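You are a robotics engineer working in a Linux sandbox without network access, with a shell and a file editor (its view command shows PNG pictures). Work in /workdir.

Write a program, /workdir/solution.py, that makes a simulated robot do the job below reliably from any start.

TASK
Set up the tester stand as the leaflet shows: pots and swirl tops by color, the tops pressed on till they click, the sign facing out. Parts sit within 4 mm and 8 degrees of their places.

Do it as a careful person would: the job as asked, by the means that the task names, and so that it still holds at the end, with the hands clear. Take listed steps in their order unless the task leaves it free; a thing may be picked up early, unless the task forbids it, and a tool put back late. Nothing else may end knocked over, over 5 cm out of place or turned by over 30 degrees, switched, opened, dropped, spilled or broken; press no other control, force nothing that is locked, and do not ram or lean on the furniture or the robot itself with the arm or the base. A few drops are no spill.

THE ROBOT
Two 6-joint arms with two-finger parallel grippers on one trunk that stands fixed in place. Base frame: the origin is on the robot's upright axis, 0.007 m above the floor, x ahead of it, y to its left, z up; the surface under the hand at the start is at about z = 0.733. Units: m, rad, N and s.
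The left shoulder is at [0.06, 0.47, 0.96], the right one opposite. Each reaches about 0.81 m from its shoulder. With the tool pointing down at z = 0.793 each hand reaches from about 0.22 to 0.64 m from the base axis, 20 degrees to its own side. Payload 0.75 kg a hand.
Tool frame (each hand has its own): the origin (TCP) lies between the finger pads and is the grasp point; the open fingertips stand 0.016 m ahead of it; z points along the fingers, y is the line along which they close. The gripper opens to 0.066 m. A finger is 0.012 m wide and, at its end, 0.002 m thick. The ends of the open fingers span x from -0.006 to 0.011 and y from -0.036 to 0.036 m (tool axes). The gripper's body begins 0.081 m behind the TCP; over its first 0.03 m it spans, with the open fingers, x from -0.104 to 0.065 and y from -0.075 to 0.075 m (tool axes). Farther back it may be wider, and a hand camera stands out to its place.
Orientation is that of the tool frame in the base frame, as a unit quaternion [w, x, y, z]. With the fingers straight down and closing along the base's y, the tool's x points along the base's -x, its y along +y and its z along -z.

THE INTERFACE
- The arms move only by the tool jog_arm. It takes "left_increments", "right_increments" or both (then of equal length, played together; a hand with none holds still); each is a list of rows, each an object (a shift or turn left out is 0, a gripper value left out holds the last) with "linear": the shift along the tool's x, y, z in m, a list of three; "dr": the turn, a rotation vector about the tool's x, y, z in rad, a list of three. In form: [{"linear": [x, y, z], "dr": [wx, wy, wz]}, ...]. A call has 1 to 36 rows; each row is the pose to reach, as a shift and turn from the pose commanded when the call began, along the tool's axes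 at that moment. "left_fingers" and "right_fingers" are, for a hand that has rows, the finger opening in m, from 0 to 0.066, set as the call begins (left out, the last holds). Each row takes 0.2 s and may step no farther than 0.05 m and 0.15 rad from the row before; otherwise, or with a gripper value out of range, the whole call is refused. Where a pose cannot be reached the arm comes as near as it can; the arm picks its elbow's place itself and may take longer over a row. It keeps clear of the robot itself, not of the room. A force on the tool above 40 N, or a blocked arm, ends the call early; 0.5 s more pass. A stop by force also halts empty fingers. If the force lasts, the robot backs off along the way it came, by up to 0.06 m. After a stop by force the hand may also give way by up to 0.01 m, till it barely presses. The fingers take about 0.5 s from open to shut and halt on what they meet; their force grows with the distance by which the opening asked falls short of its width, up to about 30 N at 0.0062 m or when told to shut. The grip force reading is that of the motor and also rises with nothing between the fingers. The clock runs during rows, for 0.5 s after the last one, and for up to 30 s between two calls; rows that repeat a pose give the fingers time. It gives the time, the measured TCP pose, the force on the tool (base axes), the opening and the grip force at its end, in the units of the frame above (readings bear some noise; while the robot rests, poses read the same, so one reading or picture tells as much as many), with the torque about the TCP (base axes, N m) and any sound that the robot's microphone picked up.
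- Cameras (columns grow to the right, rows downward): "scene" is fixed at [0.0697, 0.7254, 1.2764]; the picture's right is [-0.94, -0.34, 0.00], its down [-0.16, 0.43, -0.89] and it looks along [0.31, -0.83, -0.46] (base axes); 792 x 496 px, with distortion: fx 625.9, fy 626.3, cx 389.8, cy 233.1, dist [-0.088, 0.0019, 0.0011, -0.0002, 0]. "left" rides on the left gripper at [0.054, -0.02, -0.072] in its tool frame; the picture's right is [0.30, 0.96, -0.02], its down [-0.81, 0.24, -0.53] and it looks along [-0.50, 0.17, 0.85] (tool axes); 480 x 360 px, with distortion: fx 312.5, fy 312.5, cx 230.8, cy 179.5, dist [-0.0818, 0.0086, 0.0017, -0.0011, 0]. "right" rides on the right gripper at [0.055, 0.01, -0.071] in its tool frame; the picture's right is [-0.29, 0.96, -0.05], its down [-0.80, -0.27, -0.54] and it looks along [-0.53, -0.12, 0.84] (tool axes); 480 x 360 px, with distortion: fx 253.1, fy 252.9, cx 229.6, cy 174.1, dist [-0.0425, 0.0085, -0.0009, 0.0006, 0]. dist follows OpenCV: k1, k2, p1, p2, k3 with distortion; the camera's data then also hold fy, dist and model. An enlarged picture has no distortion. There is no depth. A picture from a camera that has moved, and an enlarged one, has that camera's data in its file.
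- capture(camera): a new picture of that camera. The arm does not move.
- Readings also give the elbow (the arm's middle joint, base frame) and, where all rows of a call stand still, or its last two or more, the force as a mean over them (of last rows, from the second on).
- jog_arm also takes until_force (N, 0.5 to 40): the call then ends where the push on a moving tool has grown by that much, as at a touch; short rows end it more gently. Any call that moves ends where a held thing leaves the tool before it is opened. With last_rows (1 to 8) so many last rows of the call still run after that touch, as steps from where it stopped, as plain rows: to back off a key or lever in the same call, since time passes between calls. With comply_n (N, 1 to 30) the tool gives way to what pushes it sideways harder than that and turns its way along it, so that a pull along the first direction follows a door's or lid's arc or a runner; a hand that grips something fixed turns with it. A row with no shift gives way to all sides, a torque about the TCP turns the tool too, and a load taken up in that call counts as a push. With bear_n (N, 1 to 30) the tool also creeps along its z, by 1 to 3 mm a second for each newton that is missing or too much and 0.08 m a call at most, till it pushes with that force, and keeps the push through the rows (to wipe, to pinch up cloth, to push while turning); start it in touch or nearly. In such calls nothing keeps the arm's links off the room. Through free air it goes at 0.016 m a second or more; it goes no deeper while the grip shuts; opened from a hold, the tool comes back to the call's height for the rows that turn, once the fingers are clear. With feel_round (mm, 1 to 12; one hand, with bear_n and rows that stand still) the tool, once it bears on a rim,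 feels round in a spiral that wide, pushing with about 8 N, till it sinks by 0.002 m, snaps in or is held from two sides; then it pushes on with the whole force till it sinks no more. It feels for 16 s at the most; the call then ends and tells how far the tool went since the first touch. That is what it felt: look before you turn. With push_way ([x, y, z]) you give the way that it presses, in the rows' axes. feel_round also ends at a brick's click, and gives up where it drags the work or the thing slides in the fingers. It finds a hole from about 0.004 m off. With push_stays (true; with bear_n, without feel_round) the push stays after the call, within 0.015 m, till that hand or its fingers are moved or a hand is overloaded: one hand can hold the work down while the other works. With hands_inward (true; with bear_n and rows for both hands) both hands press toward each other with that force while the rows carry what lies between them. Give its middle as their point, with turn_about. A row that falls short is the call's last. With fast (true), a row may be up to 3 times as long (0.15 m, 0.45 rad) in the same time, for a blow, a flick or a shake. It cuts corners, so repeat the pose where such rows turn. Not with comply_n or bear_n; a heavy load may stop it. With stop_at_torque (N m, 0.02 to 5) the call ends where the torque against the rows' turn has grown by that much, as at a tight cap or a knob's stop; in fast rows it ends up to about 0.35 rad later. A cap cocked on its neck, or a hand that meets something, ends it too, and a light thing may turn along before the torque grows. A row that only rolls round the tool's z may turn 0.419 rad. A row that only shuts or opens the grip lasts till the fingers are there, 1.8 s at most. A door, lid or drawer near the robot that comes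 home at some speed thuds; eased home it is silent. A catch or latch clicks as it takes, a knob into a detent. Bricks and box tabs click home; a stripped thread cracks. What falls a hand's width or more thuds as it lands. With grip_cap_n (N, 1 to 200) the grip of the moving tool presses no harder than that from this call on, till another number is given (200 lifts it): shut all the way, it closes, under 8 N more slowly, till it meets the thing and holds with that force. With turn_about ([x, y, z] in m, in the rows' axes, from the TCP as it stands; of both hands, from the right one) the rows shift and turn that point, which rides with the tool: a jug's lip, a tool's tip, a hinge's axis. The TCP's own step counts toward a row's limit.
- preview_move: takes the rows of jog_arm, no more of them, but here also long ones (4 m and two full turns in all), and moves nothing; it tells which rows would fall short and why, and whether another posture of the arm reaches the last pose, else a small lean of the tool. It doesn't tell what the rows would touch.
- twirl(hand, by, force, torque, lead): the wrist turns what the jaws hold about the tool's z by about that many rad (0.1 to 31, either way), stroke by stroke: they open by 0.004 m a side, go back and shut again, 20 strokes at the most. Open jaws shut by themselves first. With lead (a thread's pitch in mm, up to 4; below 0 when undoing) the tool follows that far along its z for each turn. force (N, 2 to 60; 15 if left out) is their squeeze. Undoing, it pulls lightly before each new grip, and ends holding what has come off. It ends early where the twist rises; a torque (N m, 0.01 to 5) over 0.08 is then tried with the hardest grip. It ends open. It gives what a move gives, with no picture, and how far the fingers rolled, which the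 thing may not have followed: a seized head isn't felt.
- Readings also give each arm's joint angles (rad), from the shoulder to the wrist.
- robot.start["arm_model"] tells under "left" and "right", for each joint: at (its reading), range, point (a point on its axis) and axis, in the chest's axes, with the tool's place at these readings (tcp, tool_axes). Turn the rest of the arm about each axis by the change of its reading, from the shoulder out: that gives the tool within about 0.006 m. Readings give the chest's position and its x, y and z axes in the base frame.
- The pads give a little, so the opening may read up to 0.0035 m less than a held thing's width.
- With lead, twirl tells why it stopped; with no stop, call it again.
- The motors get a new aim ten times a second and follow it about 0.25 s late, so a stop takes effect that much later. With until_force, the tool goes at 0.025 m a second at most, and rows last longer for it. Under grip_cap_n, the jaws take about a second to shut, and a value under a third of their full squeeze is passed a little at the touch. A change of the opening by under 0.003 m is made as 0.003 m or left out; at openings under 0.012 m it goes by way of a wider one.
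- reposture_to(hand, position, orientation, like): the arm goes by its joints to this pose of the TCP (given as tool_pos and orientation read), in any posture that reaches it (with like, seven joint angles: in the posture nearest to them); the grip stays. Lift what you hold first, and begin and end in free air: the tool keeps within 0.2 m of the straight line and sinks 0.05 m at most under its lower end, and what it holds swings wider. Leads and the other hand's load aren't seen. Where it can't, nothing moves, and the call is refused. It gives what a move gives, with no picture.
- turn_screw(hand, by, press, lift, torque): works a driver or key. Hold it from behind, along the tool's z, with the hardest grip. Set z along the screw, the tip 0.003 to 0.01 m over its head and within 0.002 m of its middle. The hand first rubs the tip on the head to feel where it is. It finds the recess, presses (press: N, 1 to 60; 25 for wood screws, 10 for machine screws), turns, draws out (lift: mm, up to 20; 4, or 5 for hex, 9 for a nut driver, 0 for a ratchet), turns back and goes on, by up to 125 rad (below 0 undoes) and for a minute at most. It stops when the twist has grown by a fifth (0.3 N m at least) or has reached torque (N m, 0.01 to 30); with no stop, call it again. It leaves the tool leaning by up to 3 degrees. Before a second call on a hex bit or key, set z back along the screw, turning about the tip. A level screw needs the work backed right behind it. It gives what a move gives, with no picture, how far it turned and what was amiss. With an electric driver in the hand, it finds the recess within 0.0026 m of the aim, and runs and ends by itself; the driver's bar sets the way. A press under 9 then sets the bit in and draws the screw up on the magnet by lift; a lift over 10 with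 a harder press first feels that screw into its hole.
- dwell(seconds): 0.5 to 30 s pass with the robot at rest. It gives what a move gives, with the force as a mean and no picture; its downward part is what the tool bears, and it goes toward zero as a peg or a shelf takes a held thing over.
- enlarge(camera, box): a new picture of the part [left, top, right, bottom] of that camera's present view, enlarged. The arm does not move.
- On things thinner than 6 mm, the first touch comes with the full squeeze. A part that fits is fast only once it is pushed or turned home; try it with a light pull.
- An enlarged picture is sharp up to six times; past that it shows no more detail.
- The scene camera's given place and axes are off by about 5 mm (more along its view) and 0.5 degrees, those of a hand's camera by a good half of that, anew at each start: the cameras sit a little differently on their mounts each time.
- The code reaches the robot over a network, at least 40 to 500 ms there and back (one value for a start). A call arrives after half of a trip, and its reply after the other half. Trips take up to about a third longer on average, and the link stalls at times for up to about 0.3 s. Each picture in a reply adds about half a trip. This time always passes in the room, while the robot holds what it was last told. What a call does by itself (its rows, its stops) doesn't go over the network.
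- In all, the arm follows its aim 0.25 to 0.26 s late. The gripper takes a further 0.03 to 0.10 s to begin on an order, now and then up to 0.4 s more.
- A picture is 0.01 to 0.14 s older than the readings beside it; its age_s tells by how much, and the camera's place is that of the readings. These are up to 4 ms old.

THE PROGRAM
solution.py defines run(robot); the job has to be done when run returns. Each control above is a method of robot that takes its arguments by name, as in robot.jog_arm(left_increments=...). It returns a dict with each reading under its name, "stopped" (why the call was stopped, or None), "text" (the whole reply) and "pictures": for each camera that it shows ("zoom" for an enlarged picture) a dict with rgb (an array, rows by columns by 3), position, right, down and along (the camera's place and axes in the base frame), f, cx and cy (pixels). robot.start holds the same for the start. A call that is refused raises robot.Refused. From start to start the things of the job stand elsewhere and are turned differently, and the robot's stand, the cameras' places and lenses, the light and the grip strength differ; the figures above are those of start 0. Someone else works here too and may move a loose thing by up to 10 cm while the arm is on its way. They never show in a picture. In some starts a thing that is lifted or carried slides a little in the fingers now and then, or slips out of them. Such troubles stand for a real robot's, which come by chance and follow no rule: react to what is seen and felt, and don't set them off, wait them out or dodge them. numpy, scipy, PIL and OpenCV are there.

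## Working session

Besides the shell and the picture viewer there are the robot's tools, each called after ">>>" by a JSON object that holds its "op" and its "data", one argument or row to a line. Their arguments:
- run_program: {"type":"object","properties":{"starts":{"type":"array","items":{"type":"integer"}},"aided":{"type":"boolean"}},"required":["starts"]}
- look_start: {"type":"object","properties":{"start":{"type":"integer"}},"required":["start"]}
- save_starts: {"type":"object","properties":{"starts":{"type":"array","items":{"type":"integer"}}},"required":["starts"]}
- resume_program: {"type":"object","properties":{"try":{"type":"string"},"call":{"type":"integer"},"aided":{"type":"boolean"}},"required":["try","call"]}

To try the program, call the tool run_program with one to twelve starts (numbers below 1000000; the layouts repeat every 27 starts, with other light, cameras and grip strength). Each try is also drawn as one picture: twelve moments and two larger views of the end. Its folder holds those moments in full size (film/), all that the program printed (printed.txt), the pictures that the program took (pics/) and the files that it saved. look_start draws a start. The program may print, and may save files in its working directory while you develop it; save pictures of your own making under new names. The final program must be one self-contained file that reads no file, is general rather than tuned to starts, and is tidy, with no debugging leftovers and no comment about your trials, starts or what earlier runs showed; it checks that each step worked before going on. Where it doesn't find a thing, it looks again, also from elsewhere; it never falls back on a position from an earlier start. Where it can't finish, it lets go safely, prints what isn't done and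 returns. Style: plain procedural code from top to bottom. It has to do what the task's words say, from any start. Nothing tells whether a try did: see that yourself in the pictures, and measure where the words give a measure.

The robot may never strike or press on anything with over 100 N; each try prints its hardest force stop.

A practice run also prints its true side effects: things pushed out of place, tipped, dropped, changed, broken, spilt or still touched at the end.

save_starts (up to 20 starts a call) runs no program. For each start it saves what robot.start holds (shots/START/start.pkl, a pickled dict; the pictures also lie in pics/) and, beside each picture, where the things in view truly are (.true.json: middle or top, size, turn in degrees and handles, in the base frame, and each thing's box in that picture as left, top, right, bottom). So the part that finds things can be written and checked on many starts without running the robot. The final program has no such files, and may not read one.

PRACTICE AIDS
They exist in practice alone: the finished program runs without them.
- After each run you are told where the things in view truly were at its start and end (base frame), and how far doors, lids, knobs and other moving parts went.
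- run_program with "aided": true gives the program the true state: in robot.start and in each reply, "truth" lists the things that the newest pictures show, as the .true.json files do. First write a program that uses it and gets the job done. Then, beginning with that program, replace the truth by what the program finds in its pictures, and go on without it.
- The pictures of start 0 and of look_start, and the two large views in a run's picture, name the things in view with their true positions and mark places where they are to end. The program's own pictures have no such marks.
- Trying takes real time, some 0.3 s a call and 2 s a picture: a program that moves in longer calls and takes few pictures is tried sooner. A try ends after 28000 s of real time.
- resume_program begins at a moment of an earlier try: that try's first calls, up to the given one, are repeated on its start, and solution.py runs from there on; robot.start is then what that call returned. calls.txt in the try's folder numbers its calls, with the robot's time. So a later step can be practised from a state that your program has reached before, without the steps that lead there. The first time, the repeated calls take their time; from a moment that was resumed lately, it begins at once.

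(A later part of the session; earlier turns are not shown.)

```bash
cd /workdir && cat src/d_filter.py src/e_see.py
```

```text
# ---------------------------------------------------------------- what is known, and how well

def value(name):
    return world["mean"][world["slots"][name]]


def scaled(millimetres):
    return np.multiply(millimetres, MM * value("size")[0])


def believe(name, mean, spread):
    """Starts the estimate of a group of states afresh."""
    if name not in world["slots"]:
        world["slots"][name] = slice(len(world["mean"]), len(world["mean"]) + len(spread))
        world.update(mean=np.pad(world["mean"], (0, len(spread))), cov=np.pad(world["cov"], (0, len(spread))))
    slot = world["slots"][name]
    world["mean"][slot] = mean
    world["cov"][slot] = world["cov"][:, slot] = 0
    doubt(name, spread)


def doubt(name, spread):
    slot = world["slots"][name]
    world["cov"][slot, slot] += np.diag(np.square(spread))


def leeway(millimetres, degrees):
    return np.r_[np.ones(3) * millimetres * MM, np.ones(3) * np.radians(degrees)]


def put(name, on, p, R, slack, spread=None):
    """The thing now rides on another. It is known to within the spread, and may get moved by the slack."""
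    p0, R0 = pose(on)
    things[name] = {"on": on, "axes": R0.T @ R, "slack": slack}
    believe(name, np.r_[R0.T @ (p - p0), 0, 0, 0], slack if spread is None else spread)


def frame(name, posture):
    """Place and axes in the base frame, and the twist that a unit of each state gives them."""
    twist = np.zeros((6, len(world["mean"])))
    if name == "table":
        twist[2, world["slots"][name]] = 1
        return value(name) * UP, EYE, twist
    if name in HANDS:
        p, R, points, axes = forward(name, posture[name]["reading"] + value(name + " joints"))
        twist[:, world["slots"][name + " joints"]] = np.c_[np.cross(points, axes), axes].T
        return p, R, twist
    p, R, twist = frame(things[name]["on"], posture)
    p = p + R @ value(name)[:3]
    twist[:, world["slots"][name]] = np.block([[R, np.cross(p, R.T).T], [0 * R, R]])
    return p, R @ rot(value(name)[3:]) @ things[name]["axes"], twist


def pose(name, posture=arms):
    return frame(name, posture)[:2]


def seat(name):
    """Where the part's foot belongs, and the stand's axes."""
    p, R = pose("stand")
    if name == "sign":
        return p + R @ scaled([0, SLOT_Y, DECK]), R
    along = PITCH * (COLOURS.index(name.split()[0]) - 2)
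    return p + R @ scaled([along, RING_Y, DECK + SHOULDER * (name in TOPS)]), R


def set_up(robot):
    for record in (arms, things, world):
        record.clear()
    world.update(robot=robot, mean=np.zeros(0), cov=np.zeros((0, 0)), slots={}, clutter=np.zeros((0, 3)),
                 lost={}, searches=[], pulls=0)
    believe("table", 0.74, [0.012])
    believe("size", 1, [0.05])
    for hand in HANDS:
        set_up_arm(robot.start, hand)
        believe(hand + " joints", 0, np.radians([0.6, 0.5, 0.6, 1.5, 1.2, 2.8]))
        p, R = tool(hand)
        lens, axes = camera_pose(robot.start["pictures"][hand])
        arms[hand]["mount"] = R.T @ (lens - p), R.T @ axes
        put(hand + " fingers", hand, p - R @ PINCH, R, leeway(0.3, 0))
        put(hand + " bracket", hand, lens, axes, leeway(2.5, 0.25))
        put(hand + " camera", hand + " bracket", lens, axes, leeway(0.2, 0.06))


# ---------------------------------------------------------------- shapes

def lathe(profile, x=0, y=0):
    """Points on circles, each given as radius and height."""
    angles = np.linspace(0, 2 * np.pi, 40, endpoint=False)
    return np.vstack([np.c_[x + r * np.cos(angles), y + r * np.sin(angles), z + 0 * angles] for r, z in profile])


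def grid(*ranges):
    return np.stack(np.meshgrid(*ranges, indexing="ij"), -1).reshape(-1, len(ranges)).astype(float)


def piece(colour, level, rough, *hulls):
    """What the convex hulls have in common: how strongly it is coloured (0 white, -1 unknown)
    and how true its outline is, in mm (0 leaves the outline out)."""
    return {"colour": colour, "level": level, "rough": rough * MM, "hulls": hulls}


def make_shapes():
    shapes = {"stand": [piece(0, -1, 0, grid([x - 13, x + 13], [SLOT_Y - 6, SLOT_Y + 6], [DECK, SLOT_TOP]))
                        for x in range(-52, 53, 26)],
              "sign": [piece(GREEN, 1, 0.5, grid([-SIGN_WIDTH / 2, SIGN_WIDTH / 2], [-1.6], [0, SIGN_HEIGHT]))]}
    for colour, (pot, top) in enumerate(zip(POTS, TOPS)):
        at = PITCH * (colour - 2), RING_Y
        shapes["stand"] += [piece(colour, 1, 0.4, lathe([(22.4, DECK), (22.4, DECK + 7)], *at)),
                            piece(colour, 0, 0.6, lathe([(18.1, DECK)], *at), lathe([(18.1, DECK + 7.1)], *at))]
        shapes[pot] = [piece(colour, 1, 0.4, lathe([(RADIUS, 0), (RADIUS, SHOULDER)])),
                       piece(colour, 1, 0.6, lathe([(13, SHOULDER), (13, 24.5)])),
                       piece(colour, 0, 0.4, lathe([(10.5, 24.8)]))]
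        shapes[top] = [piece(colour, 1, 0.4, lathe([(RADIUS, 0), (RADIUS, 10)])),
                       piece(colour, 1, 1.5, lathe([(16.3, 10), (16.3, 14), (14, 18)])),
                       piece(colour, 0.6, 2.5, lathe([(14, 18), (11, 25), (2, 36)]))]
    return shapes


SHAPES = make_shapes()


def shape(name, posture):
    """The thing's pieces and the length of their unit."""
    if kind(name) != "fingers":
        return SHAPES.get(name, []), scaled(1)
    tip, waist = grid([-1.2, 8.7], [-0.1, 1.7], [16]), grid([-10.3, 14.3], [2.4, 13.2], [-10])
    root, gap = grid([-16, 18], [3, 17], [-25]), np.array([0, posture[things[name]["on"]]["opening"] / MM / 2, 0])
    return [piece(DARK, 1, rough, (np.vstack(points) + gap) * [1, side, 1])
            for side in (-1, 1) for rough, points in ((0.2, (tip, waist)), (0, (waist, root)))], MM


# ---------------------------------------------------------------- pictures

def camera_pose(picture):
    axes = np.transpose([picture["right"], picture["down"], picture["along"]])
    return np.array(picture["position"]), rot(rotvec(axes))


def grow(mask, pixels):
    return cv2.dilate(mask.astype(np.uint8), cv2.getStructuringElement(cv2.MORPH_ELLIPSE, (2 * pixels + 1,) * 2)) > 0


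def develop(hand, picture):
    """Straightens and white-balances a picture and splits it into the kit's colours and the fingers' black."""
    lens, axes = camera_pose(picture)
    offset, mount = arms[hand]["mount"]
    p, R, _, _ = forward(hand, arms[hand]["reading"])
    step = joint_step(hand, arms[hand]["reading"], lens - axes @ mount.T @ offset - p, rotvec(axes @ mount.T @ R.T), 0.01)
    arms[hand]["reading"] = arms[hand]["reading"] + step
    K = np.array([[picture["f"], 0, picture["cx"]], [0, picture.get("fy", picture["f"]), picture["cy"]], [0, 0, 1]])
    rgb = cv2.undistort(picture["rgb"], K, np.array(picture.get("dist", [0] * 5), float)).astype(np.float32)
    some = rgb[::4, ::4].reshape(-1, 3)
    rgb /= np.median(some[some.min(axis=1) >= np.percentile(some.min(axis=1), 70)], axis=0)
    red, green, blue = cv2.split(rgb)
    low, high = np.minimum.reduce([red, green, blue]), np.maximum.reduce([red, green, blue])
    a, b = red - (green + blue) / 2, 0.866 * (green - blue)
    chroma, hue = np.hypot(a, b), np.arctan2(cv2.GaussianBlur(b, (0, 0), 1), cv2.GaussianBlur(a, (0, 0), 1))
    off_hue = np.abs((hue - HUES[:, None, None] + np.pi) % (2 * np.pi) - np.pi) / HUE_WIDTHS[:, None, None]
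    tints = np.clip(3 - 2 * off_hue, 0, 1) * chroma / (high + 0.25)
    black = cv2.morphologyEx(np.uint8((high < 0.3) & (chroma < 0.06)), cv2.MORPH_OPEN, np.ones((5, 5)))
    return {"camera": hand + " camera", "posture": {each: dict(arms[each]) for each in HANDS},
            "rgb": rgb,  # DEBUG
            "f": K.diagonal()[:2], "centre": K[:2, 2], "black": grow(black, 4), "nearest": off_hue.argmin(axis=0),
            "tints": np.float32([*tints, np.clip(0.5 - high, 0, 0.3)]), "shade": np.float32(chroma / 2 - low)}


def project(view, camera, points):
    inside = (points - camera[0]) @ camera[1]
    return inside[..., :2] / np.maximum(inside[..., 2:], MM) * view["f"] + view["centre"], inside[..., 2]


def ground(view, pixel, height):
    """The point at this height over the table that the pixel shows."""
    lens, axes = pose(view["camera"], view["posture"])
    ray = axes @ np.r_[(pixel - view["centre"]) / view["f"], 1]
    return lens + ray * (value("table") + height - lens[2]) / min(ray[2], -0.01)


def pixels_at(image, pixels, outside):
    """The values of a picture of labels at these pixels."""
    u, v = np.moveaxis(np.round(pixels).astype(int), -1, 0)
    inside = (u >= 2) & (v >= 2) & (u < image.shape[1] - 2) & (v < image.shape[0] - 2)
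    return np.where(inside, image[v * inside, u * inside], outside)


def draw(view):
    """The pieces of all known things as the picture should show them, and which of them each pixel shows."""
    camera, size = pose(view["camera"], view["posture"]), view["black"].shape[::-1]
    drawn = [dict(piece(0, 0, 0), name=None, distance=np.inf)]
    for name in things:
        pieces, unit = shape(name, view["posture"])
        p, R = pose(name, view["posture"]) if pieces else camera
        for each in pieces:
            points = p + unit * np.array(each["hulls"]) @ R.T
            pixels, depth = project(view, camera, points)
            if depth.min() > 0.01 and (pixels[0].max(axis=0) > 0).all() and (pixels[0].min(axis=0) < size).all():
                corners = [cv2.convexHull(np.float32(hull), returnPoints=False)[:, 0] for hull in pixels]
                drawn.append(dict(each, name=name, distance=norm(points.mean(axis=(0, 1)) - camera[0]),
                                  hulls=[hull[index] for hull, index in zip(points, corners)],
                                  polygons=[np.float32(hull[index]) for hull, index in zip(pixels, corners)]))
    drawn.sort(key=lambda each: -each["distance"])
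    labels = np.zeros(view["black"].shape, np.uint8)
    for label, each in enumerate(drawn[1:], 1):
        polygon = each["polygons"][0] if len(each["polygons"]) == 1 else cv2.intersectConvexConvex(*each["polygons"])[1]
        if polygon is not None:
            cv2.fillConvexPoly(labels, np.int32(np.round(polygon * 8)), label, shift=3)
    return drawn, labels


def correlate(seen, meant, clear, reach):
    """The best correlation of a template with the clear part of a picture, and the shift that gives it."""
    window = grow(meant > 0.2, 7)
    x, y, w, h = cv2.boundingRect(np.uint8(window))

    def slide(image, template):
        image = np.pad(image, reach)[y:y + h + 2 * reach, x:x + w + 2 * reach]
        return cv2.matchTemplate(image, np.float32(template[y:y + h, x:x + w]), cv2.TM_CCORR)

    count, seen_sum, meant_sum = np.maximum(slide(clear, window), 1), slide(clear * seen, window), slide(clear, meant)
    seen_spread = slide(clear * seen ** 2, window) - seen_sum ** 2 / count + 0.0003 * count
    meant_spread = slide(clear, meant ** 2) - meant_sum ** 2 / count + 0.02 * np.sum(clear * meant ** 2)
    scores = (slide(clear * seen, meant) - seen_sum * meant_sum / count) / np.sqrt(np.abs(seen_spread * meant_spread))
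    far = np.linspace(-1, 1, 2 * reach + 1) ** 2
    _, score, _, best = cv2.minMaxLoc(scores - 0.1 * (far + far[:, None]))
    return score, np.array(best) - reach


def match(view, name, radius=0.025):
    """For each colour of the thing and of what rides on it: how well the picture shows it near its believed
    place (up to 1), the shift in pixels at which it does, and the area in view, in square metres."""
    drawn, labels = draw(view)
    level, colour = (np.array([each[key] for each in drawn], np.float32)[labels] for key in ("level", "colour"))
    mine = [each["level"] > 0 and name in (each["name"], things[each["name"]]["on"]) for each in drawn]
    own = np.array(mine)[labels]
    clear = ~grow((level != 0) & ~own, 2) & ~(view["black"] & (kind(name) != "fingers"))
    scores, shifts, areas = np.zeros(DARK + 1), np.zeros((DARK + 1, 2)), np.full(DARK + 1, 1e-12)
    for each, distance in {each["colour"]: each["distance"] for each in itertools.compress(drawn, mine)}.items():
        pixel, meant, seen = distance / view["f"][0], level * own * (colour == each), np.minimum(view["tints"][each], 0.4)
        zoom = min(1, pixel / (1.5 * MM))
        if np.sum(meant * clear) * zoom ** 2 < 25:
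            continue
        if name == "sign":
            seen = cv2.morphologyEx(seen, cv2.MORPH_CLOSE, np.ones((int(0.012 / pixel) | 1,) * 2))
        seen, meant, mask = (cv2.resize(np.float32(image), None, fx=zoom, fy=zoom, interpolation=cv2.INTER_AREA)
                             for image in (seen, meant, clear))
        areas[each] = np.sum(mask * (meant > 0.3)) * (pixel / zoom) ** 2
        seen, meant = (cv2.GaussianBlur(image, (0, 0), 0.8) for image in (seen, meant))
        if meant.max() > 0.3:
            scores[each], shift = correlate(seen, meant, mask, int(radius * zoom / pixel) + 1)
            shifts[each] = shift / zoom
    return scores, shifts, areas


def outline(view, name):
    """Points on the thing's outline that stand out against white: place, outward normal, colour, roughness."""
    drawn, labels = draw(view)
    rows = [np.zeros((0, 7))]
    for each in drawn:
        if each["name"] == name and each["rough"]:
            for hull, polygon in zip(each["hulls"], each["polygons"]):
                sides = np.roll(polygon, -1, axis=0) - polygon
                run = np.r_[0, np.cumsum(norm(sides))]
                marks = np.arange(1, run[-1] - 0.5, max(3, run[-1] / 64))
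                along = sides[np.searchsorted(run, marks, "right") - 1]
                normals = along[:, ::-1] * [1, -1] / norm(along)[:, None] * (1 if each["level"] else -1)
                points = np.transpose([np.interp(marks, run, np.r_[column, column[0]]) for column in hull.T])
                rows.append(np.c_[points, normals, np.tile([each["colour"], each["rough"]], (len(marks), 1))])
    rows = np.vstack(rows)
    pixels = project(view, pose(view["camera"], view["posture"]), rows[:, :3])[0]
    probes = pixels + np.multiply.outer([-2.5, -1.3, 1.6, 3], rows[:, 3:5])
    shown = pixels_at(labels, probes, 0)
    own = np.array([each["name"] == name and each["level"] > 0 for each in drawn])
    white = np.array([each["level"] == 0 for each in drawn])
    hidden = pixels_at(view["black"] & (kind(name) != "fingers"), probes[1:], True).any(axis=0)
    rows = rows[own[shown[:2]].all(axis=0) & white[shown[2:]].all(axis=0) & ~hidden]
    return rows[:, :3], rows[:, 3:5], rows[:, 5].astype(int), rows[:, 6]


def edges(view, pixels, normals, colours, striped, reach):
    """How far out along each normal the colour really ends, and whether it does."""
    steps = np.arange(-reach - 4, reach + 4.1, 0.5)
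    lines = np.float32(pixels[:, None] + steps[:, None] * normals[:, None])
    tint = sum(cv2.remap(view["tints"][each], lines, None, cv2.INTER_LINEAR) * (colours == each)[:, None]
               for each in set(colours))
    tint[striped] = np.maximum.accumulate(tint[striped, ::-1], axis=1)[:, ::-1]
    drop = (tint[:, 5:-11] - 1.6 * tint[:, 12:-4]) * (1 - 0.4 * np.abs(steps[8:-8]) / reach)
    offsets, between = steps[drop.argmax(axis=1) + 8], steps[1:] - 0.25
    slope = np.minimum(np.diff(cv2.remap(view["shade"], lines, None, cv2.INTER_LINEAR)), 0) ** 2 + 1e-9
    for _ in range(3):
        weights = slope * np.clip(2.5 - np.abs(between - offsets[:, None]), 0, 1)
        offsets = weights @ between / weights.sum(axis=1)
    return offsets, drop.max(axis=1) > 0.06


def sight(view, name, may_move=False):
    """Fits the thing's outline to the picture and, if it fits, takes that into the filter."""
    scores, shifts, areas = match(view, name)
    note(view, name, score=np.average(scores, weights=areas))  # DEBUG
    if np.average(scores, weights=areas) < 0.5:
        return False
    believe("blur", -0.2, [0.3])
    before, firm = world["mean"], world["cov"].copy()
    doubt(name, things[name]["slack"])
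    loose, fits = world["cov"], False
    for reach in (0, 8, 6, 4, 3, 3):
        points, normals, colours, rough = outline(view, name)
        if len(points) < 14:
            fits = False
            break
        lens, axes, camera_twist = frame(view["camera"], view["posture"])
        origin, _, twist = frame(name, view["posture"])
        pixels, depth = project(view, (lens, axes), points)
        sigma = np.hypot(1, rough * view["f"][0] / depth)
        if reach:
            reach = int(reach * max(1, 0.6 * MM * view["f"][0] / np.median(depth)))
            miss, found = edges(view, pixels, normals, colours, rough > 2 * MM, reach)
            weights = found / (1 + (miss / np.maximum(0.6 * sigma, reach / 4)) ** 2) / sigma ** 2
            fits = np.average(found & (np.abs(miss) < 1.3 * sigma), weights=sigma ** -2) > 0.6
            note(view, name, pixels=pixels, normals=normals, miss=miss, found=found, sigma=sigma, points=points)  # DEBUG
        else:
            miss, weights = np.sum(normals * shifts[colours], axis=1), 0.05 * (scores[colours] > 0.5) / sigma ** 2
        slopes = np.c_[normals * view["f"], -np.sum(normals * (pixels - view["centre"]), axis=1)] @ axes.T / depth[:, None]
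        growth = np.sum(slopes * (points - origin), axis=1) / value("size") * (name in SHAPES)
        G = np.c_[slopes, np.cross(points, slopes), growth, np.ones(len(points))]
        A = np.vstack([twist - camera_twist] + [np.eye(len(before))[world["slots"][key]] for key in ("size", "blur")])
        information, pull = G.T * weights @ G, G.T * weights @ (miss + G @ A @ (world["mean"] - before))
        gains = [cov @ A.T @ np.linalg.inv(np.eye(8) + information @ A @ cov @ A.T) for cov in (firm, loose)]
        world["mean"] = before + gains[1] @ pull
    world.update(mean=before, cov=firm)
    if not fits:
        return False
    moved = bool(pull @ A @ (gains[1] - gains[0]) @ pull > 16)
    note(view, name, chi=pull @ A @ (gains[1] - gains[0]) @ pull)  # DEBUG
    if moved and not may_move:
        return False
    cov = (firm, loose)[moved]
    cov = cov - gains[moved] @ information @ A @ cov
    world.update(mean=before + gains[moved] @ pull, cov=(cov + cov.T) / 2)
    return True


def study(view, wanted):
    """Takes in the wanted things, and others that have kept their places; gives the names of those seen."""
    believe(view["camera"], 0, things[view["camera"]]["slack"])
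    others = [name for name in things if things[name]["on"] == "table" and name not in wanted]
    return [name for name in [*wanted, *others] if name in things and sight(view, name, name in wanted)]


def snap(hand):
    return develop(hand, world["robot"].capture(camera=hand)["pictures"][hand])
```

```bash
cd /workdir && cat src/f_plan.py src/g_find.py
```

```text
# ---------------------------------------------------------------- room for the hand

def make_solids():
    rings = [lathe([(22, DECK + 7)], PITCH * index, RING_Y)[::4] for index in range(-2, 3)]
    return {"pot": lathe([(17, 0), (17, 10), (17, 20), (10, 25)])[::3],
            "top": lathe([(17, 0), (17, 10), (15, 18), (11, 27), (3, 36)])[::3],
            "sign": grid(np.linspace(-0.5, 0.5, 11) * SIGN_WIDTH, [0], np.linspace(0, SIGN_HEIGHT, 10)),
            "stand": np.vstack([grid(np.linspace(-150, 150, 26), np.linspace(-55, 55, 8), [DECK]), *rings,
                                grid(np.linspace(-65, 65, 12), [SLOT_Y - 6, SLOT_Y + 6], [SLOT_TOP])])}


SOLIDS = make_solids()
# The gripper as boxes in the tool frame, in mm: ranges of x, |y| and z. A finger's y counts from its pad.
FINGER_BOXES = np.array([[[-4, 11], [0, 5], [8, 16]], [[-8, 13], [0, 11], [-4, 8]], [[-13, 16], [0, 16], [-16, -4]],
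                         [[-24, 26], [0, 20], [-45, -16]], [[-32, 32], [0, 24], [-70, -45]]])
BODY_BOXES = np.array([[[-38, 35], [-80, 80], [-115, -66]], [[30, 70], [-40, 40], [-115, -70]],
                       [[-115, -30], [-30, 30], [-160, -88]], [[-45, 45], [-45, 45], [-230, -110]]])


def solid(name):
    p, R = pose(name)
    return p + scaled(SOLIDS[kind(name)]) @ R.T


def obstacles(*but):
    """Points on everything that stands on the table."""
    return np.vstack([world["clutter"]] + [solid(name) for name in things if name in SHAPES
                                           and name not in but and things[name]["on"] not in HANDS])


def clearance(p, R, opening, points, load=()):
    """For each of the poses, the gap between the gripper and the points or the table."""
    boxes = np.vstack([FINGER_BOXES * MM + [[0], [opening / 2], [0]], BODY_BOXES * MM, *load])
    middles, halves = boxes.mean(axis=2) - PINCH, np.diff(boxes)[..., 0] / 2
    gaps = []
    for place, axes in zip(np.broadcast_to(p, (len(R), 3)), R):
        near = (points[norm(points - place) < 0.2] - place) @ axes
        near[:, 1] = np.abs(near[:, 1])
        beyond = np.abs(near[:, None] - middles) - halves
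        lowest = place[2] + middles @ [axes[2, 0], -abs(axes[2, 1]), axes[2, 2]] - halves @ np.abs(axes[2])
        gaps.append(np.min(norm(np.maximum(beyond, 0)) + np.minimum(beyond.max(axis=2), 0),
                           initial=lowest.min() - value("table")[0] + 0.01))
    return np.array(gaps)


def strain(hand, p, R):
    """How awkward the poses are: a stretched arm, a straight wrist, a joint near its stop."""
    q, (low, high) = inverse(hand, p, R), arms[hand]["limits"] + value(hand + " joints")
    margin = np.minimum(q - low, high - q).min(axis=-1)
    terms = [(0.9 - q[..., 2]) / 0.4, (0.5 - np.abs(q[..., 4])) / 0.15, (0.1 - margin) / 0.05, np.abs(q[..., 3]) / 1.2,
             np.abs(q[..., 5]) / 3]
    return np.where((q[..., 2] < 0.2) | (margin < 0.02), NEVER, np.sum(np.maximum(terms, 0) ** 2, axis=0))


def trouble(hand, p, R, opening, points, room=0.012):
    """Strain and want of room for each of the poses."""
    p = np.broadcast_to(p, (len(R), 3))
    cost = strain(hand, p, R)
    able = cost < 12
    gaps = clearance(p[able], R[able], opening, points)
    cost[able] += 6 * np.maximum(1 - gaps / room, 0) ** 2 + 10 * (gaps < 0)
    return np.where(able, cost, NEVER)


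def leaning(azimuth, lean):
    """Tool axes that point down, and by the lean toward the azimuth."""
    return about(2, azimuth) @ about(1, np.pi - lean)


def travel(hand, p, R, fingers=None):
    """Goes to the pose, over whatever is in the way."""
    arm, points = arms[hand], obstacles()
    here, axes = tool(hand)
    load = []
    if arm["holds"]:
        held = (solid(arm["holds"]) - tool(hand)[0]) @ tool(hand)[1] + PINCH
        load = [[np.c_[held.min(axis=0), held.max(axis=0)]]]
    ways = []
    for level in min(here[2], p[2]) + np.array([0, 0.03, 0.06, 0.1, 0.15, 0.2]):
        path = route(hand, [(np.maximum(here, [-9, -9, level]), axes), (np.maximum(p, [-9, -9, level]), R), (p, R)], 0.03)
        places, turns = zip(*(forward(hand, q)[:2] for q in path))
        gaps = clearance(np.array(places), turns, max(fingers or 0, arm["opening"]), points, load)
        ways.append((gaps.min(), path))
        if gaps.min() > min(0.025, gaps[0] - MM, gaps[-1] - MM):
            break
    follow(hand, max(ways, key=lambda way: way[0])[1], fingers)


def park(hand):
    p = np.array([0.31, 0.44 * SIDE[hand], value("table")[0] + 0.26])
    if norm(tool(hand)[0] - p) > 0.04:
        travel(hand, p, leaning(0, 0))


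def aim(hand, target, distance, turn=0, lean=0):
    """Takes a picture of the target, with the hand turned and leaning about as wished (degrees)."""
    offset, mount = arms[hand]["mount"]
    turns, leans, distances = grid(turn + np.arange(-40, 41, 20), np.arange(-30, 51, 10), distance * np.array([1, 1.2, 1.5])).T
    R = leaning(heading(target - arms[hand]["shoulder"]) + np.radians(turns), np.radians(leans))
    p = target - R @ offset - distances[:, None] * (R @ mount @ [0, -0.15, 1])
    cost = trouble(hand, p, R, WIDE, obstacles(), 0.06) + 100 * (p[:, 2] < value("table") + 0.1)
    best = np.argmin(cost + ((turns - turn) / 20) ** 2 + ((leans - lean) / 15) ** 2 + 10 * distances / distance)
    travel(hand, p[best], R[best], None if arms[hand]["holds"] else WIDE)
    return snap(hand)


# ---------------------------------------------------------------- finding things

def patches(view, colour, height, widths):
    """The middles, at this height, of the patches of a colour that no known thing accounts for."""
    drawn, labels = draw(view)
    known = grow(np.array([each["level"] > 0 for each in drawn])[labels], 3) | view["black"]
    mask = np.uint8((view["tints"][colour] > 0.09) & (view["nearest"] == colour) & ~known)
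    mask = cv2.morphologyEx(cv2.morphologyEx(mask, cv2.MORPH_OPEN, np.ones((2, 2))), cv2.MORPH_CLOSE, np.ones((5, 5)))
    lens, axes = pose(view["camera"], view["posture"])
    middles = []
    for contour in cv2.findContours(mask, cv2.RETR_EXTERNAL, cv2.CHAIN_APPROX_SIMPLE)[0]:
        moments = cv2.moments(cv2.convexHull(contour))
        if moments["m00"] > 80:
            p = ground(view, np.array([moments["m10"], moments["m01"]]) / moments["m00"], scaled(height))
            width = np.sqrt(moments["m00"]) * (p - lens) @ axes[:, 2] / view["f"][0] / MM
            if widths[0] < width < widths[1] and 0.1 < p[0] < 0.9 and abs(p[1]) < 0.7:
                middles.append(p)
    return middles


def guess_stand(view):
    """Rows of patches in the rings' colours and spacing."""
    heights = [DECK + 4 + 10 * sum(is_seated(name) for name in pair) for pair in zip(POTS, TOPS)]
    spots = [(colour, p[:2]) for colour in range(5) for p in patches(view, colour, heights[colour], (25, 70))]
    for (first, a), (last, b) in itertools.combinations(spots, 2):
        step = (b - a) / max(last - first, 1)
        if last - first >= 3 and abs(norm(step) / scaled(PITCH) - 1) < 0.2:
            count = len({colour for colour, p in spots if norm(a + (colour - first) * step - p) < 0.015})
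            R = about(2, heading(step))
            if count >= 4:
                yield count / 5, np.r_[a + (2 - first) * step, value("table")] - scaled(RING_Y) * R[:, 1], R


def on_table(name, p, R):
    """Puts the thing on the table, with the slack that it has there."""
    if name == "stand":
        put(name, "table", p, R, leeway([10, 10, 0], [0, 0, 4]))
    elif name == "sign":
        put(name, "table", p, R, leeway([10, 10, 1], [1, 0.5, 8]))
    elif R[2, 2] > 0.99 and p[2] < value("table") + 0.005:
        put(name, "table", np.r_[p[:2], value("table")], EYE, leeway([10, 10, 0], 0))
    else:
        put(name, "table", p, R, leeway([10, 10, 3], 12))


def likeness(view, name, p, R):
    """The score and the refined pose of a thing that is tried out near this pose."""
    kept = dict(things), world["mean"].copy(), world["cov"].copy(), dict(world["slots"])
    on_table(name, p, R)
    score, shift, area = (each.sum(axis=0) for each in match(view, name, 0.015))
    things.clear()
    things.update(kept[0])
    world.update(mean=kept[1], cov=kept[2], slots=kept[3])
    if area < (0.003 if name == "sign" else 0.0006):
        return 0, p, R
    pixel = project(view, pose(view["camera"], view["posture"]), p)[0]
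    return score, ground(view, pixel + shift, p[2] - value("table")), R


def guess_sign(view):
    for p in patches(view, GREEN, 6 + SIGN_HEIGHT / 2, (50, 140)):
        foot, away = p - scaled(SIGN_HEIGHT / 2) * UP, heading(p - pose(view["camera"], view["posture"])[0])
        yield max((likeness(view, "sign", foot, about(2, away + np.radians(turn))) for turn in range(-150, -29, 15)),
                  key=lambda guess: guess[0])


def guess_part(view, name, fallen):
    """Patches that look more like this part than like the other part of its colour."""
    colour = COLOURS.index(name.split()[0])
    lying = [about(2, turn) @ about(1, np.pi / 2) for turn in np.arange(12) * np.pi / 6] + [about(1, np.pi)]
    for floor in (0, DECK)[:1 + fallen]:
        for p in patches(view, colour, floor + 14, (22, 55)):
            if (floor > 0) != over_stand(p):
                continue
            poses = [(p + scaled(-14 * UP + [0, RADIUS, 25][int(round(1 - R[2, 2]))] * UP - 13 * R[:, 2] * [1, 1, 0]), R)
                     for R in [EYE] + lying * fallen]
            best = {each: max((likeness(view, each, *at) for at in poses), key=lambda guess: guess[0])
                    for each in (POTS[colour], TOPS[colour]) if each == name or not is_seated(each)}
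            if max(best, key=lambda each: best[each][0]) == name:
                yield best[name]


def over_stand(p):
    foot, R = pose("stand")
    return bool((np.abs((p - foot) @ R)[:2] < scaled([150, 55])).all())


def is_seated(name):
    return name in things and things[name]["on"] == "stand"


def find(name, views, fallen=False):
    """Puts the thing where most of the pictures show it, if its outline fits there."""
    family = {each: things.pop(each) for each in list(things) if name in (each, things[each]["on"])}
    guesses = [(*guess, view) for view in views for guess in (
        guess_stand(view) if name == "stand" else guess_sign(view) if name == "sign" else guess_part(view, name, fallen))]
    log("guesses", name, [(round(float(g[0]), 2), np.round(g[1][:2], 2).tolist(), int(round(g[2][2, 2]))) for g in guesses])  # DEBUG
    things.update(family)
    guesses = [guess for guess in guesses if guess[0] > (0.7 if name == "sign" else 0.76)]
    support = [score / 10 + sum((other[0] - 0.7) ** 2 for other in guesses if norm(other[1] - p) < 0.03)
               for score, p, _, _ in guesses]
    for index in np.argsort(support)[::-1][:4]:
        _, p, R, view = guesses[index]
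        on_table(name, p, R)
        if sight(view, name, True):
            return True
        if name not in family:
            del things[name]
    return False


def map_clutter(views):
    """Other coloured things: columns on the table through which hardly any picture shows white."""
    points = grid(np.arange(0.2, 0.9, 0.01), np.arange(-0.7, 0.7, 0.01), value("table") + np.linspace(0.01, 0.13, 7))
    seen, bare = np.zeros((2, len(points)))
    for view in views:
        drawn, labels = draw(view)
        known = grow(np.array([each["name"] in SHAPES for each in drawn])[labels], 4)
        strange = cv2.morphologyEx(np.uint8((view["tints"][:DARK].max(axis=0) > 0.15) & ~known), cv2.MORPH_CLOSE, np.ones((11, 11)))
        pixels, depth = project(view, pose(view["camera"], view["posture"]), points)
        marks = pixels_at(np.where(view["black"], 0, 2 - strange), pixels, 0) * (depth > 0.03)
        seen, bare = seen + (marks == 1), bare + (marks == 2)
    taken = np.logical_and.accumulate(((seen >= 2) & (bare < seen / 4)).reshape(-1, 7), axis=1)
    world["clutter"] = points[taken.ravel()]


def take_stock(views):
    """Finds everything in the first pictures. They are gone through twice, the second time from a better guess."""
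    spreads = {name: np.sqrt(world["cov"].diagonal()[slot]) for name, slot in world["slots"].items()}
    if not find("stand", views):
        return False
    for view in views:
        study(view, [view["camera"].replace("camera", "fingers")])
    for name in POTS + TOPS + ["sign"]:
        find(name, views)
    spreads.update({name: things[name]["slack"] for name in things})
    for name, spread in spreads.items():
        believe(name, value(name), spread)
    for view in views:
        study(view, [view["camera"].replace("camera", "fingers")])
    map_clutter(views)
    return True


def sweep(shift=0):
    """Pictures of the whole table by each hand in turn."""
    views = []
    for hand in HANDS:
        park(OTHER[hand])
        for x, y, distance, turn, lean in ((0.58, 0.33, 0.42, 0, 0), (0.55, 0.22, 0.36, 50, 0), (0.34, 0.28, 0.4, 20, -20),
                                           (0.45, 0, 0.38, 0, -10), (0.47, 0.05, 0.3, -40, 20), (0.47, 0, 0.3, 40, 10)):
            target = np.r_[x + shift, (y + shift) * SIDE[hand], value("table")]
            views.append(aim(hand, target, distance, turn * SIDE[hand], lean))
    return views


def nearer_hand(p):
    return min(HANDS, key=lambda hand: norm(p - arms[hand]["shoulder"]) + bool(arms[hand]["holds"]))


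def lose(name):
    """Notes that the thing has to be looked for."""
    world["lost"][name] = pose(name)[0]
    if name != "stand":
        del things[name]


def search(name):
    """Looks round the place where the thing was last, and then all over the table."""
    last, views = np.r_[world["lost"][name][:2], value("table")], []
    hand, found = nearer_hand(last), False
    world["searches"].append(name)
    if world["searches"].count(name) % 3:
        park(OTHER[hand])
        views = [aim(hand, last, 0.3, turn, -5) for turn in (-30, 30)]
        found = find(name, views, True)
    if not found:
        views += sweep(0.02 * (len(world["searches"]) % 3 - 1))
        if not find(name, views, True):
            raise Setback(f"the {name} is nowhere to be seen")
    for view in views:
        study(view, [name])
    del world["lost"][name]
    log("found", err(name))  # DEBUG


def look(hand, *names):
    """Takes a picture from where the hand is; the named things must be in it."""
    view, held = snap(hand), [arms[hand]["holds"]] * (arms[hand]["holds"] in POTS + TOPS)
    for name in held:
        doubt(name, leeway([0.4, 0.1, 0.4], [0.3, 1, 0.3]))
    seen = study(view, [*names, *held])
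    log("look", *[f"{err(n)} {n in seen} {view['notes'][n]['score']:.2f} chi{view['notes'][n].get('chi', -1):.0f};" for n in [*names, *held]])  # DEBUG
    for name in names:
        if name not in seen:
            lose(name)
            raise Setback(f"the {name} is not where it was")
```

```bash
cd /workdir && cat src/h_parts.py src/k_run.py src/z_debug.py; cat tools/off.py tools/lk.py tools/tr.py tools/mont.py
```

```text
# ---------------------------------------------------------------- pots and tops

GRIP_HEIGHT = {"pot": 15.5, "top": 7.5}
LEANS = np.radians([-135, -90, -45, -35, 0, 10, 20, 28, 36, 45, 55, 90, 135])  # between the tool and the part's axis
HANDLING = 4  # the cost of taking a thing up once more


def gape():
    """The opening that passes a pot or a top."""
    return scaled(2 * RADIUS) + 0.012


def grasp(hand, name, foot, axes, lean):
    """The least troublesome way to hold the part at this pose with this lean: cost, pinch point, tool axes."""
    p = foot + scaled(GRIP_HEIGHT[kind(name)]) * axes[:, 2]
    R = (about(2, heading(axes[:, 2])) @ about(1, np.arccos(np.clip(axes[2, 2], -1, 1)))
         @ leaning(np.arange(24) * np.pi / 12, lean))
    R = R[(np.abs(R[:, 2, 1]) < 0.2) & (R[:, 2, 2] < -0.5)]
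    if not len(R):
        return NEVER, p, EYE
    points = obstacles(name)
    points = points[(norm((points - p)[:, :2]) > scaled(25)) | (points[:, 2] > p[2] + scaled(1))]
    cost = trouble(hand, p, R, gape(), points) + 2 * (R[:, 2, 2] + 1)
    return cost.min(), p, R[cost.argmin()]


def free_spots(name):
    """Clear places on the table, between the things that were found on it."""
    spots = grid(np.arange(0.2, 0.7, 0.03), np.arange(-0.33, 0.34, 0.03), value("table"))
    spots = spots[[cv2.pointPolygonTest(world["field"], tuple(spot[:2].tolist()), False) > 0 for spot in spots]]
    room = np.minimum(norm(spots[:, None, :2] - obstacles(name)[:, :2]).min(axis=1), 0.08)
    chosen = []
    for index in np.argsort(0.1 * np.abs(spots[:, 1]) - room):
        if room[index] > 0.045 and all(norm(spots[index] - spot) > 0.05 for spot in chosen):
            chosen.append(spots[index])
    return chosen[:30]


def plan(name):
    """The hand and lean to take the part with, and where to set it down: None for its seat, or a pose on the
    table from which it can go on, in the other hand or the right way up."""
    holds = list(itertools.product(HANDS, LEANS))
    places = [pose(name), seat(name)]
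    costs = [[grasp(hand, name, *place, lean)[0] for hand, lean in holds] for place in places]
    holder = things[name]["on"]
    if holder in HANDS:
        nearest = LEANS[np.abs(LEANS - lean_in(holder)).argmin()]
        costs[0] = [0 if hold == (holder, nearest) else NEVER for hold in holds]
    if np.add(*costs).min() > np.min(costs, axis=1).sum() + HANDLING:
        for spot in free_spots(name):
            places.append((spot, EYE))
            if places[0][1][2, 2] < 0.7:
                lying = about(2, heading(spot - arms[nearer_hand(spot)]["shoulder"])) @ about(1, -np.pi / 2)
                places.append((spot + scaled(RADIUS * UP - 13 * lying[:, 2]), lying))
        costs += [[grasp(hand, name, *place, lean)[0] for hand, lean in holds] for place in places[2:]]
    costs = np.array(costs)
    hops = (costs[:, None] + costs).min(axis=2) + HANDLING
    to_go = np.where(np.arange(len(places)) == 1, 0, NEVER)
    for _ in range(3):
        to_go = np.minimum(to_go, (hops + to_go).min(axis=1))
    goal = 1 + np.argmin((hops[0] + to_go)[1:])
    log("plan", name, holds[np.argmin(costs[0] + costs[goal])], goal, places[goal][0], costs[[0, goal], np.argmin(costs[0] + costs[goal])], to_go[0])  # DEBUG
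    if to_go[0] >= NEVER:
        raise Setback(f"there is no way to bring the {name} to its place")
    return *holds[np.argmin(costs[0] + costs[goal])], places[goal] if goal > 1 else None


def in_hand(hand):
    """The held thing's foot and axes, seen from the pinch point in the tool's axes."""
    (p, R), (foot, axes) = tool(hand), pose(arms[hand]["holds"])
    return R.T @ (foot - p), R.T @ axes


def lean_in(hand):
    axis = in_hand(hand)[1][:, 2]
    return np.arctan2(-axis[0], -axis[2])


def has_hold(hand, name):
    opening = arms[hand]["opening"]
    return 0.8 * MM < opening < 12 * MM if name == "sign" else abs(opening - scaled(2 * RADIUS) + 2 * MM) < 6 * MM


def pick(hand, name, lean):
    park(OTHER[hand])
    _, p, R = grasp(hand, name, *pose(name), lean)
    travel(hand, p + 0.042 * UP, R, gape())
    for height, tolerance in ((0.018, 2 * MM), (0, 1.2 * MM)):
        look(hand, name)
        planned, p = p, pose(name)[0] + scaled(GRIP_HEIGHT[kind(name)]) * pose(name)[1][:, 2]
        if norm(p - planned) > 0.008:
            raise Setback(f"the {name} has been moved")
        servo(hand, p + height * UP, R, tolerance, tolerance + height / 6)
    if norm(tool(hand)[0] - p) > 0.004:
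        raise Setback(f"the fingers did not get round the {name}")
    grip(hand, 0)
    if not has_hold(hand, name):
        lose(name)
        raise Setback(f"the fingers missed the {name}")
    (p, R), (foot, axes) = tool(hand), pose(name)
    off_centre = (foot + scaled(GRIP_HEIGHT[kind(name)]) * axes[:, 2] - p) @ R[:, 1]
    put(name, hand, foot - off_centre * R[:, 1], axes, leeway([4, 0.5, 4], [3, 12, 3]), leeway([0.7, 0.4, 0.7], 1.5))
    arms[hand]["holds"] = name
    rise(hand, 0.04)
    look(hand)


def carrying(hand, foot, axes, R):
    """The tool pose, near the axes R, that holds the part at this foot and along these axes' z."""
    offset, held = in_hand(hand)
    R = rot(np.cross(R @ held[:, 2], axes[:, 2])) @ R
    return foot - R @ offset, R


def hover(hand, foot, axes):
    """Brings the held part a little over this pose; gives the tool's axes."""
    cost, _, R = grasp(hand, arms[hand]["holds"], foot, axes, lean_in(hand))
    if cost >= NEVER:
        raise Setback(f"the {arms[hand]['holds']} can't be set down as it is held")
    p, R = carrying(hand, foot, axes, R)
    travel(hand, p + 0.03 * UP, R)
    return R


def let_go(hand, opening):
    bear(hand, joints(hand), 0 * UP)
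    grip(hand, opening)
    arms[hand]["holds"] = None


def step_back(hand):
    p, R = tool(hand)
    follow(hand, route(hand, [(p + 0.03 * UP, R), (p + 0.04 * UP - 0.025 * R[:, 2], R)], 0.012))


def set_aside(hand, name, foot, axes):
    R = hover(hand, foot, axes)
    look(hand)
    p, R = carrying(hand, foot, axes, R)
    servo(hand, p + MM * UP, R, 4 * MM, tries=6)
    on_table(name, *pose(name))
    let_go(hand, gape())
    step_back(hand)
    look(hand, name)


def press(hand, p, R):
    """Pushes straight down, harder and harder, till the top clicks."""
    arm, sideways = arms[hand], np.zeros(3)
    for force in range(6, 40, 3):
        if clicked(hand) or norm(arm["force"]) > 32:
            break
        here, axes = tool(hand)
        step = joint_step(hand, joints(hand), (p - here) * [1, 1, 0], rotvec(R @ axes.T))
        bear(hand, joints(hand) + step, sideways - force * UP)
        sideways += arm["force"] * [0.5, 0.5, 0]
        log("press", force, np.round((tool(hand)[0] - p) * 1000, 1), arm["force"])  # DEBUG


def clicked(hand):
    return "snap" in arms[hand]["heard"] or "click" in arms[hand]["heard"]


def in_place(name):
    (p, R), (foot, axes) = pose(name), seat(name)
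    return norm(p - foot) < 3.5 * MM and R[2, 2] > np.cos(np.radians(7)) and (name != "sign" or R[:, 1] @ axes[:, 1] > 0.99)


def on_stand(name):
    put(name, "stand", *seat(name), leeway(3, 6), leeway([0.7, 0.7, 0.4], 0.7))


def set_in(hand, name):
    """Sets a pot into its ring, or presses a top on to its pot."""
    below = [name.replace("top", "pot")] * (name in TOPS)
    R = hover(hand, *seat(name))
    look(hand, "stand", *below)
    foot, axes = seat(name)
    for pot in below:
        foot[:2] = pose(pot)[0][:2]
    p, level = carrying(hand, foot, axes, R)
    if norm((p - tool(hand)[0])[:2]) > 0.012 or norm(rotvec(level @ R.T)) > 0.12:
        raise Setback(f"the {name} or the stand has shifted")
    arms[hand]["heard"] = ""
    servo(hand, p + (0.007 if below else 0.0105) * UP, level, 0.8 * MM)
    servo(hand, p + 0.002 * UP, level, 2.5 * MM, tries=4, sink=5 * MM)
    doubt("stand", leeway([0.3, 0.3, 0], [0, 0, 0.1]))
    if below:
        press(hand, p, level)
    if not (clicked(hand) if below else tool(hand)[0][2] < p[2] + 0.005):
        raise Setback(f"the {name} did not go home")
    on_stand(name)
    let_go(hand, gape() - 0.002)
    step_back(hand)
    look(hand, "stand", name)
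    if not in_place(name):
        on_table(name, *pose(name))
        raise Setback(f"the {name} does not sit right")


def advance_part(name):
    """Moves the part once, to its seat or to a place on the way."""
    hand, lean, aside = plan(name)
    if not arms[hand]["holds"]:
        pick(hand, name, lean)
        if abs(lean_in(hand) - lean) > 0.1:
            aside = plan(name)[2]
    if aside:
        set_aside(hand, name, *aside)
    else:
        set_in(hand, name)


# ---------------------------------------------------------------- the job

def recover():
    """After a setback: notes what the hands have lost and brings them into free air."""
    for hand, arm in arms.items():
        if arm["holds"] and not has_hold(hand, arm["holds"]):
            lose(arm["holds"])
            arm["holds"] = None
        if tool(hand)[0][2] < value("table") + 0.16:
            bear(hand, joints(hand), 0 * UP)
            if not arm["holds"] and arm["opening"] < gape() - 0.003:
                grip(hand, min(gape(), arm["opening"] + 0.02))
            rise(hand, 0.04)
        if not arm["in_step"]:
            fall_in_step(hand)


def work_on(name):
    """Goes on with this part till it sits, or till too much has gone wrong."""
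    shaken = False
    for _ in range(10):
        try:
            if shaken:
                recover()
            for lost in ("stand", name):
                if lost in world["lost"]:
                    search(lost)
            if is_seated(name):
                return True
            shaken = False
            advance_part(name)
        except (Setback, world["robot"].Refused) as setback:
            print(f"{name}: {setback}")
            log("SETBACK", name, setback)  # DEBUG
            shaken = True
    return is_seated(name)


def run(robot):
    set_up(robot)
    views = [develop(hand, robot.start["pictures"][hand]) for hand in HANDS]
    recover()
    views += sweep()
    take_stock(views)
    log("stock", value("table"), value("size"), *[err(n) for n in ("stand", "sign")], [n for n in POTS + TOPS if n not in things])  # DEBUG
    world["lost"] = {name: pose("stand")[0] for name in SHAPES if name not in things}
    world["field"] = cv2.convexHull(np.float32(np.vstack([solid(name) for name in SHAPES if name in things])[:, :2]))
    for name in POTS + TOPS:
        if not work_on(name):
            break
    for hand in HANDS:
        park(hand)


# DEBUG-BEGIN
import copy, pickle, time
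DBG = {"out": None, "t": 0, "views": [], "truth": {}, "calls": 0, "n": 0}
np.set_printoptions(linewidth=200, suppress=True, precision=3)


def log(*a):
    if DBG["out"] is None:
        DBG["out"] = open("out.txt", "w")
    print(f"[{DBG['t']:.0f} #{DBG['calls']}]", *a, file=DBG["out"], flush=True)


def log_play(hand, reply):
    DBG["t"] = reply["t"]
    DBG["calls"] += 1
    extra = {k: v for k, v in reply.items() if not k.startswith(("left", "right", "chest", "text", "pictures", "truth")) and v is not None and k != "t"}
    if extra:
        log("EVENT", hand, extra)
    with open("moves.txt", "a") as f:
        print(DBG["calls"], reply["t"], hand, np.round(tool(hand)[0] * 1000, 1), np.round((arms[hand]["command"] - arms[hand]["reading"]) * 1000), arms[hand]["force"], arms[hand]["opening"], np.round(joints(hand), 2), file=f)


def note(view, name, **what):
    view.setdefault("notes", {}).setdefault(name, {}).update(what)


def snap(hand):
    reply = world["robot"].capture(camera=hand)
    DBG["calls"] += 1
    for t in reply.get("truth") or []:
        DBG["truth"][t["name"].replace("tester ", "").replace("swirl ", "")] = dict(t, call=DBG["calls"])
    picture = dict(reply["pictures"][hand])
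    picture["rgb"] = cv2.imencode(".png", picture["rgb"])[1]
    with open("looks.pkl", "ab") as f:
        pickle.dump({"call": DBG["calls"], "hand": hand, "picture": picture, "truth": DBG["truth"], "arms": arms, "things": things,
                     "world": {k: v for k, v in world.items() if k != "robot"}, "start": None if DBG["n"] else world["robot"].start}, f)
    DBG["n"] += 1
    return develop(hand, reply["pictures"][hand])


def err(name):
    t = DBG["truth"].get(name)
    if t is None or name not in things:
        return "-"
    p, R = pose(name)
    c = p + R[:, 2] * scaled({"pot": 12.5, "top": 18, "sign": 52.5, "stand": 22}[kind(name)])
    yaw = f" yaw{(np.degrees(heading(R[:, 0])) - t['yaw'] + 180) % 360 - 180:.1f}" if name in ("sign", "stand") else ""
    return f"{name} err{np.round((c - t['centre']) * 1000, 1).tolist()} tilt {np.degrees(np.arccos(min(1, R[2, 2]))):.1f}/{t['tilt']}{yaw}" + ("" if t["call"] == DBG["calls"] else " (old)")
# DEBUG-END
import sys,glob,pickle,copy,time; sys.path.insert(0,'/workdir/tools')
from mont import mont
exec(compile(''.join(open(f).read() for f in sorted(glob.glob('/workdir/src/[a-z]_*.py'))),'/workdir/solution.py','exec'))
VERB=[0]
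def log(*a):
    if VERB[0]: print(*a)
def looks(d):
    L=[]
    with open(d+'/looks.pkl','rb') as f:
        while True:
            try: L.append(pickle.load(f))
            except EOFError: return L
class Rob: pass
def pic_of(l): return dict(l['picture'],rgb=cv2.imdecode(l['picture']['rgb'],1))
def restore(l):
    for a,k in((arms,'arms'),(things,'things'),(world,'world')): a.clear(); a.update(copy.deepcopy(l[k]))
    DBG['truth']=l['truth']; DBG['calls']=l['call']
    return develop(l['hand'],pic_of(l))
def survey_views(L):
    r=Rob(); r.start=L[0]['start']; set_up(r); V=[develop(h,r.start['pictures'][h]) for h in HANDS]
    for l in L:
        for h in HANDS: arms[h].update(reading=l['arms'][h]['reading'],opening=l['arms'][h]['opening'])
        V.append(develop(l['hand'],pic_of(l)))
    DBG['truth']={k:dict(t,call=0) for k,t in L[-1]['truth'].items()}; DBG['calls']=0
    return V
def overlay(v,z=2,poly=False):
    im=cv2.resize(np.clip(v['rgb'][...,::-1]*220,0,255).astype(np.uint8),None,fx=z,fy=z,interpolation=cv2.INTER_CUBIC)
    P=lambda a:tuple(np.round((a+.5)*z-.5).astype(int).tolist())
    if poly:
        for e in draw(v)[0][1:]:
            for pl in e['polygons']: cv2.polylines(im,[np.int32(np.round((pl+.5)*z-.5))],True,(255,255,0),1)
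    for n,d in v.get('notes',{}).items():
        if 'pixels' in d:
            for p,nn,m,f,s in zip(d['pixels'],d['normals'],d['miss'],d['found'],d['sigma']):
                cv2.circle(im,P(p),1,(255,0,255) if f and abs(m)<1.3*s else (0,0,0),-1)
                if f: cv2.line(im,P(p),P(p+m*nn),(255,0,255))
            cv2.putText(im,f"{d['score']:.2f} {d.get('chi',-1):.0f}",P(d['pixels'].max(0)),0,.4,(0,0,160))
    return im
# lk.py cols zoom run:call,call ... : re-run looks offline with overlay (wanted = held + stand + things near the tool)
exec(open('/workdir/tools/off.py').read())
ims=[];lab=[]
for a in sys.argv[3:]:
    if a=='-p': continue
    d,cs=a.split(':'); L={l['call']:l for l in looks('runs/'+d.replace('_','_start'))}
    for c in cs.split(','):
        l=L[int(c)]; v=restore(l); p=tool(l['hand'])[0]
        W=[n for n in SHAPES if n in things and (n=='stand' or things[n]['on'] in HANDS or norm((pose(n)[0]-p)[:2])<.04)]
        seen=study(v,W); print(d,c,*[f"{err(n)} {n in seen} {v['notes'][n]['score']:.2f} n{len(v['notes'][n].get('miss',[]))} chi{v['notes'][n].get('chi',-1):.0f};" for n in W])
        ims.append(overlay(v,float(sys.argv[2]),'-p' in sys.argv)); lab.append(d+' '+c)
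cv2.imwrite('tmp/m.png',mont(ims,int(sys.argv[1]),labels=lab))
import json,sys,glob,pickle
for s in sys.argv[1:]:
    T={}
    for f in glob.glob(f'shots/{s}/pics/*.true.json'):
        for t in json.load(open(f))['things']: T[t['name']]=t
    st=pickle.load(open(f'shots/{s}/start.pkl','rb'))
    print('START',s,st['left_tool_pos'],st['right_tool_pos'],'scene',st['pictures']['scene']['position'],[round(st['pictures'][c]['f']) for c in ('scene','left','right')])
    for n in ('tester stand','tester sign'):
        t=T.get(n)
        if t: print('  ',n,t['centre'],t['size'],t['yaw'],t['tilt'],t['foot_top_z'])
    for k in ('tester pot','swirl top'):
        L=[(n,t) for n,t in T.items() if k in n]
        print('  ',k,L[0][1]['size'],' '.join(f"{n[0]}({t['centre'][0]:.2f},{t['centre'][1]:.2f}){'T%d'%t['tilt'] if t['tilt'] else ''}" for n,t in L))
import sys,cv2,numpy as np
def mont(ims,cols,w=None,h=None,labels=None):
    w=w or max(i.shape[1] for i in ims); h=h or max(i.shape[0] for i in ims)
    rows=(len(ims)+cols-1)//cols
    M=np.zeros((rows*h,cols*w,3),np.uint8)
    for k,i in enumerate(ims):
        s=min(w/i.shape[1],h/i.shape[0])
        if s!=1: i=cv2.resize(i,(int(i.shape[1]*s),int(i.shape[0]*s)),interpolation=cv2.INTER_AREA if s<1 else cv2.INTER_CUBIC)
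        i=i.copy()
        if labels: cv2.putText(i,labels[k],(3,14),0,0.45,(255,0,255),1)
        M[k//cols*h:k//cols*h+i.shape[0],k%cols*w:k%cols*w+i.shape[1]]=i
    return M
if __name__=='__main__':
    out=sys.argv[1]; cols=int(sys.argv[2]); w=int(sys.argv[3]); h=int(sys.argv[4])
    fs=sys.argv[5:]
    cv2.imwrite(out,mont([cv2.imread(f) for f in fs],cols,w,h,['/'.join(f.replace('/pics','').split('/')[-2:])[:-4] for f in fs]))
```

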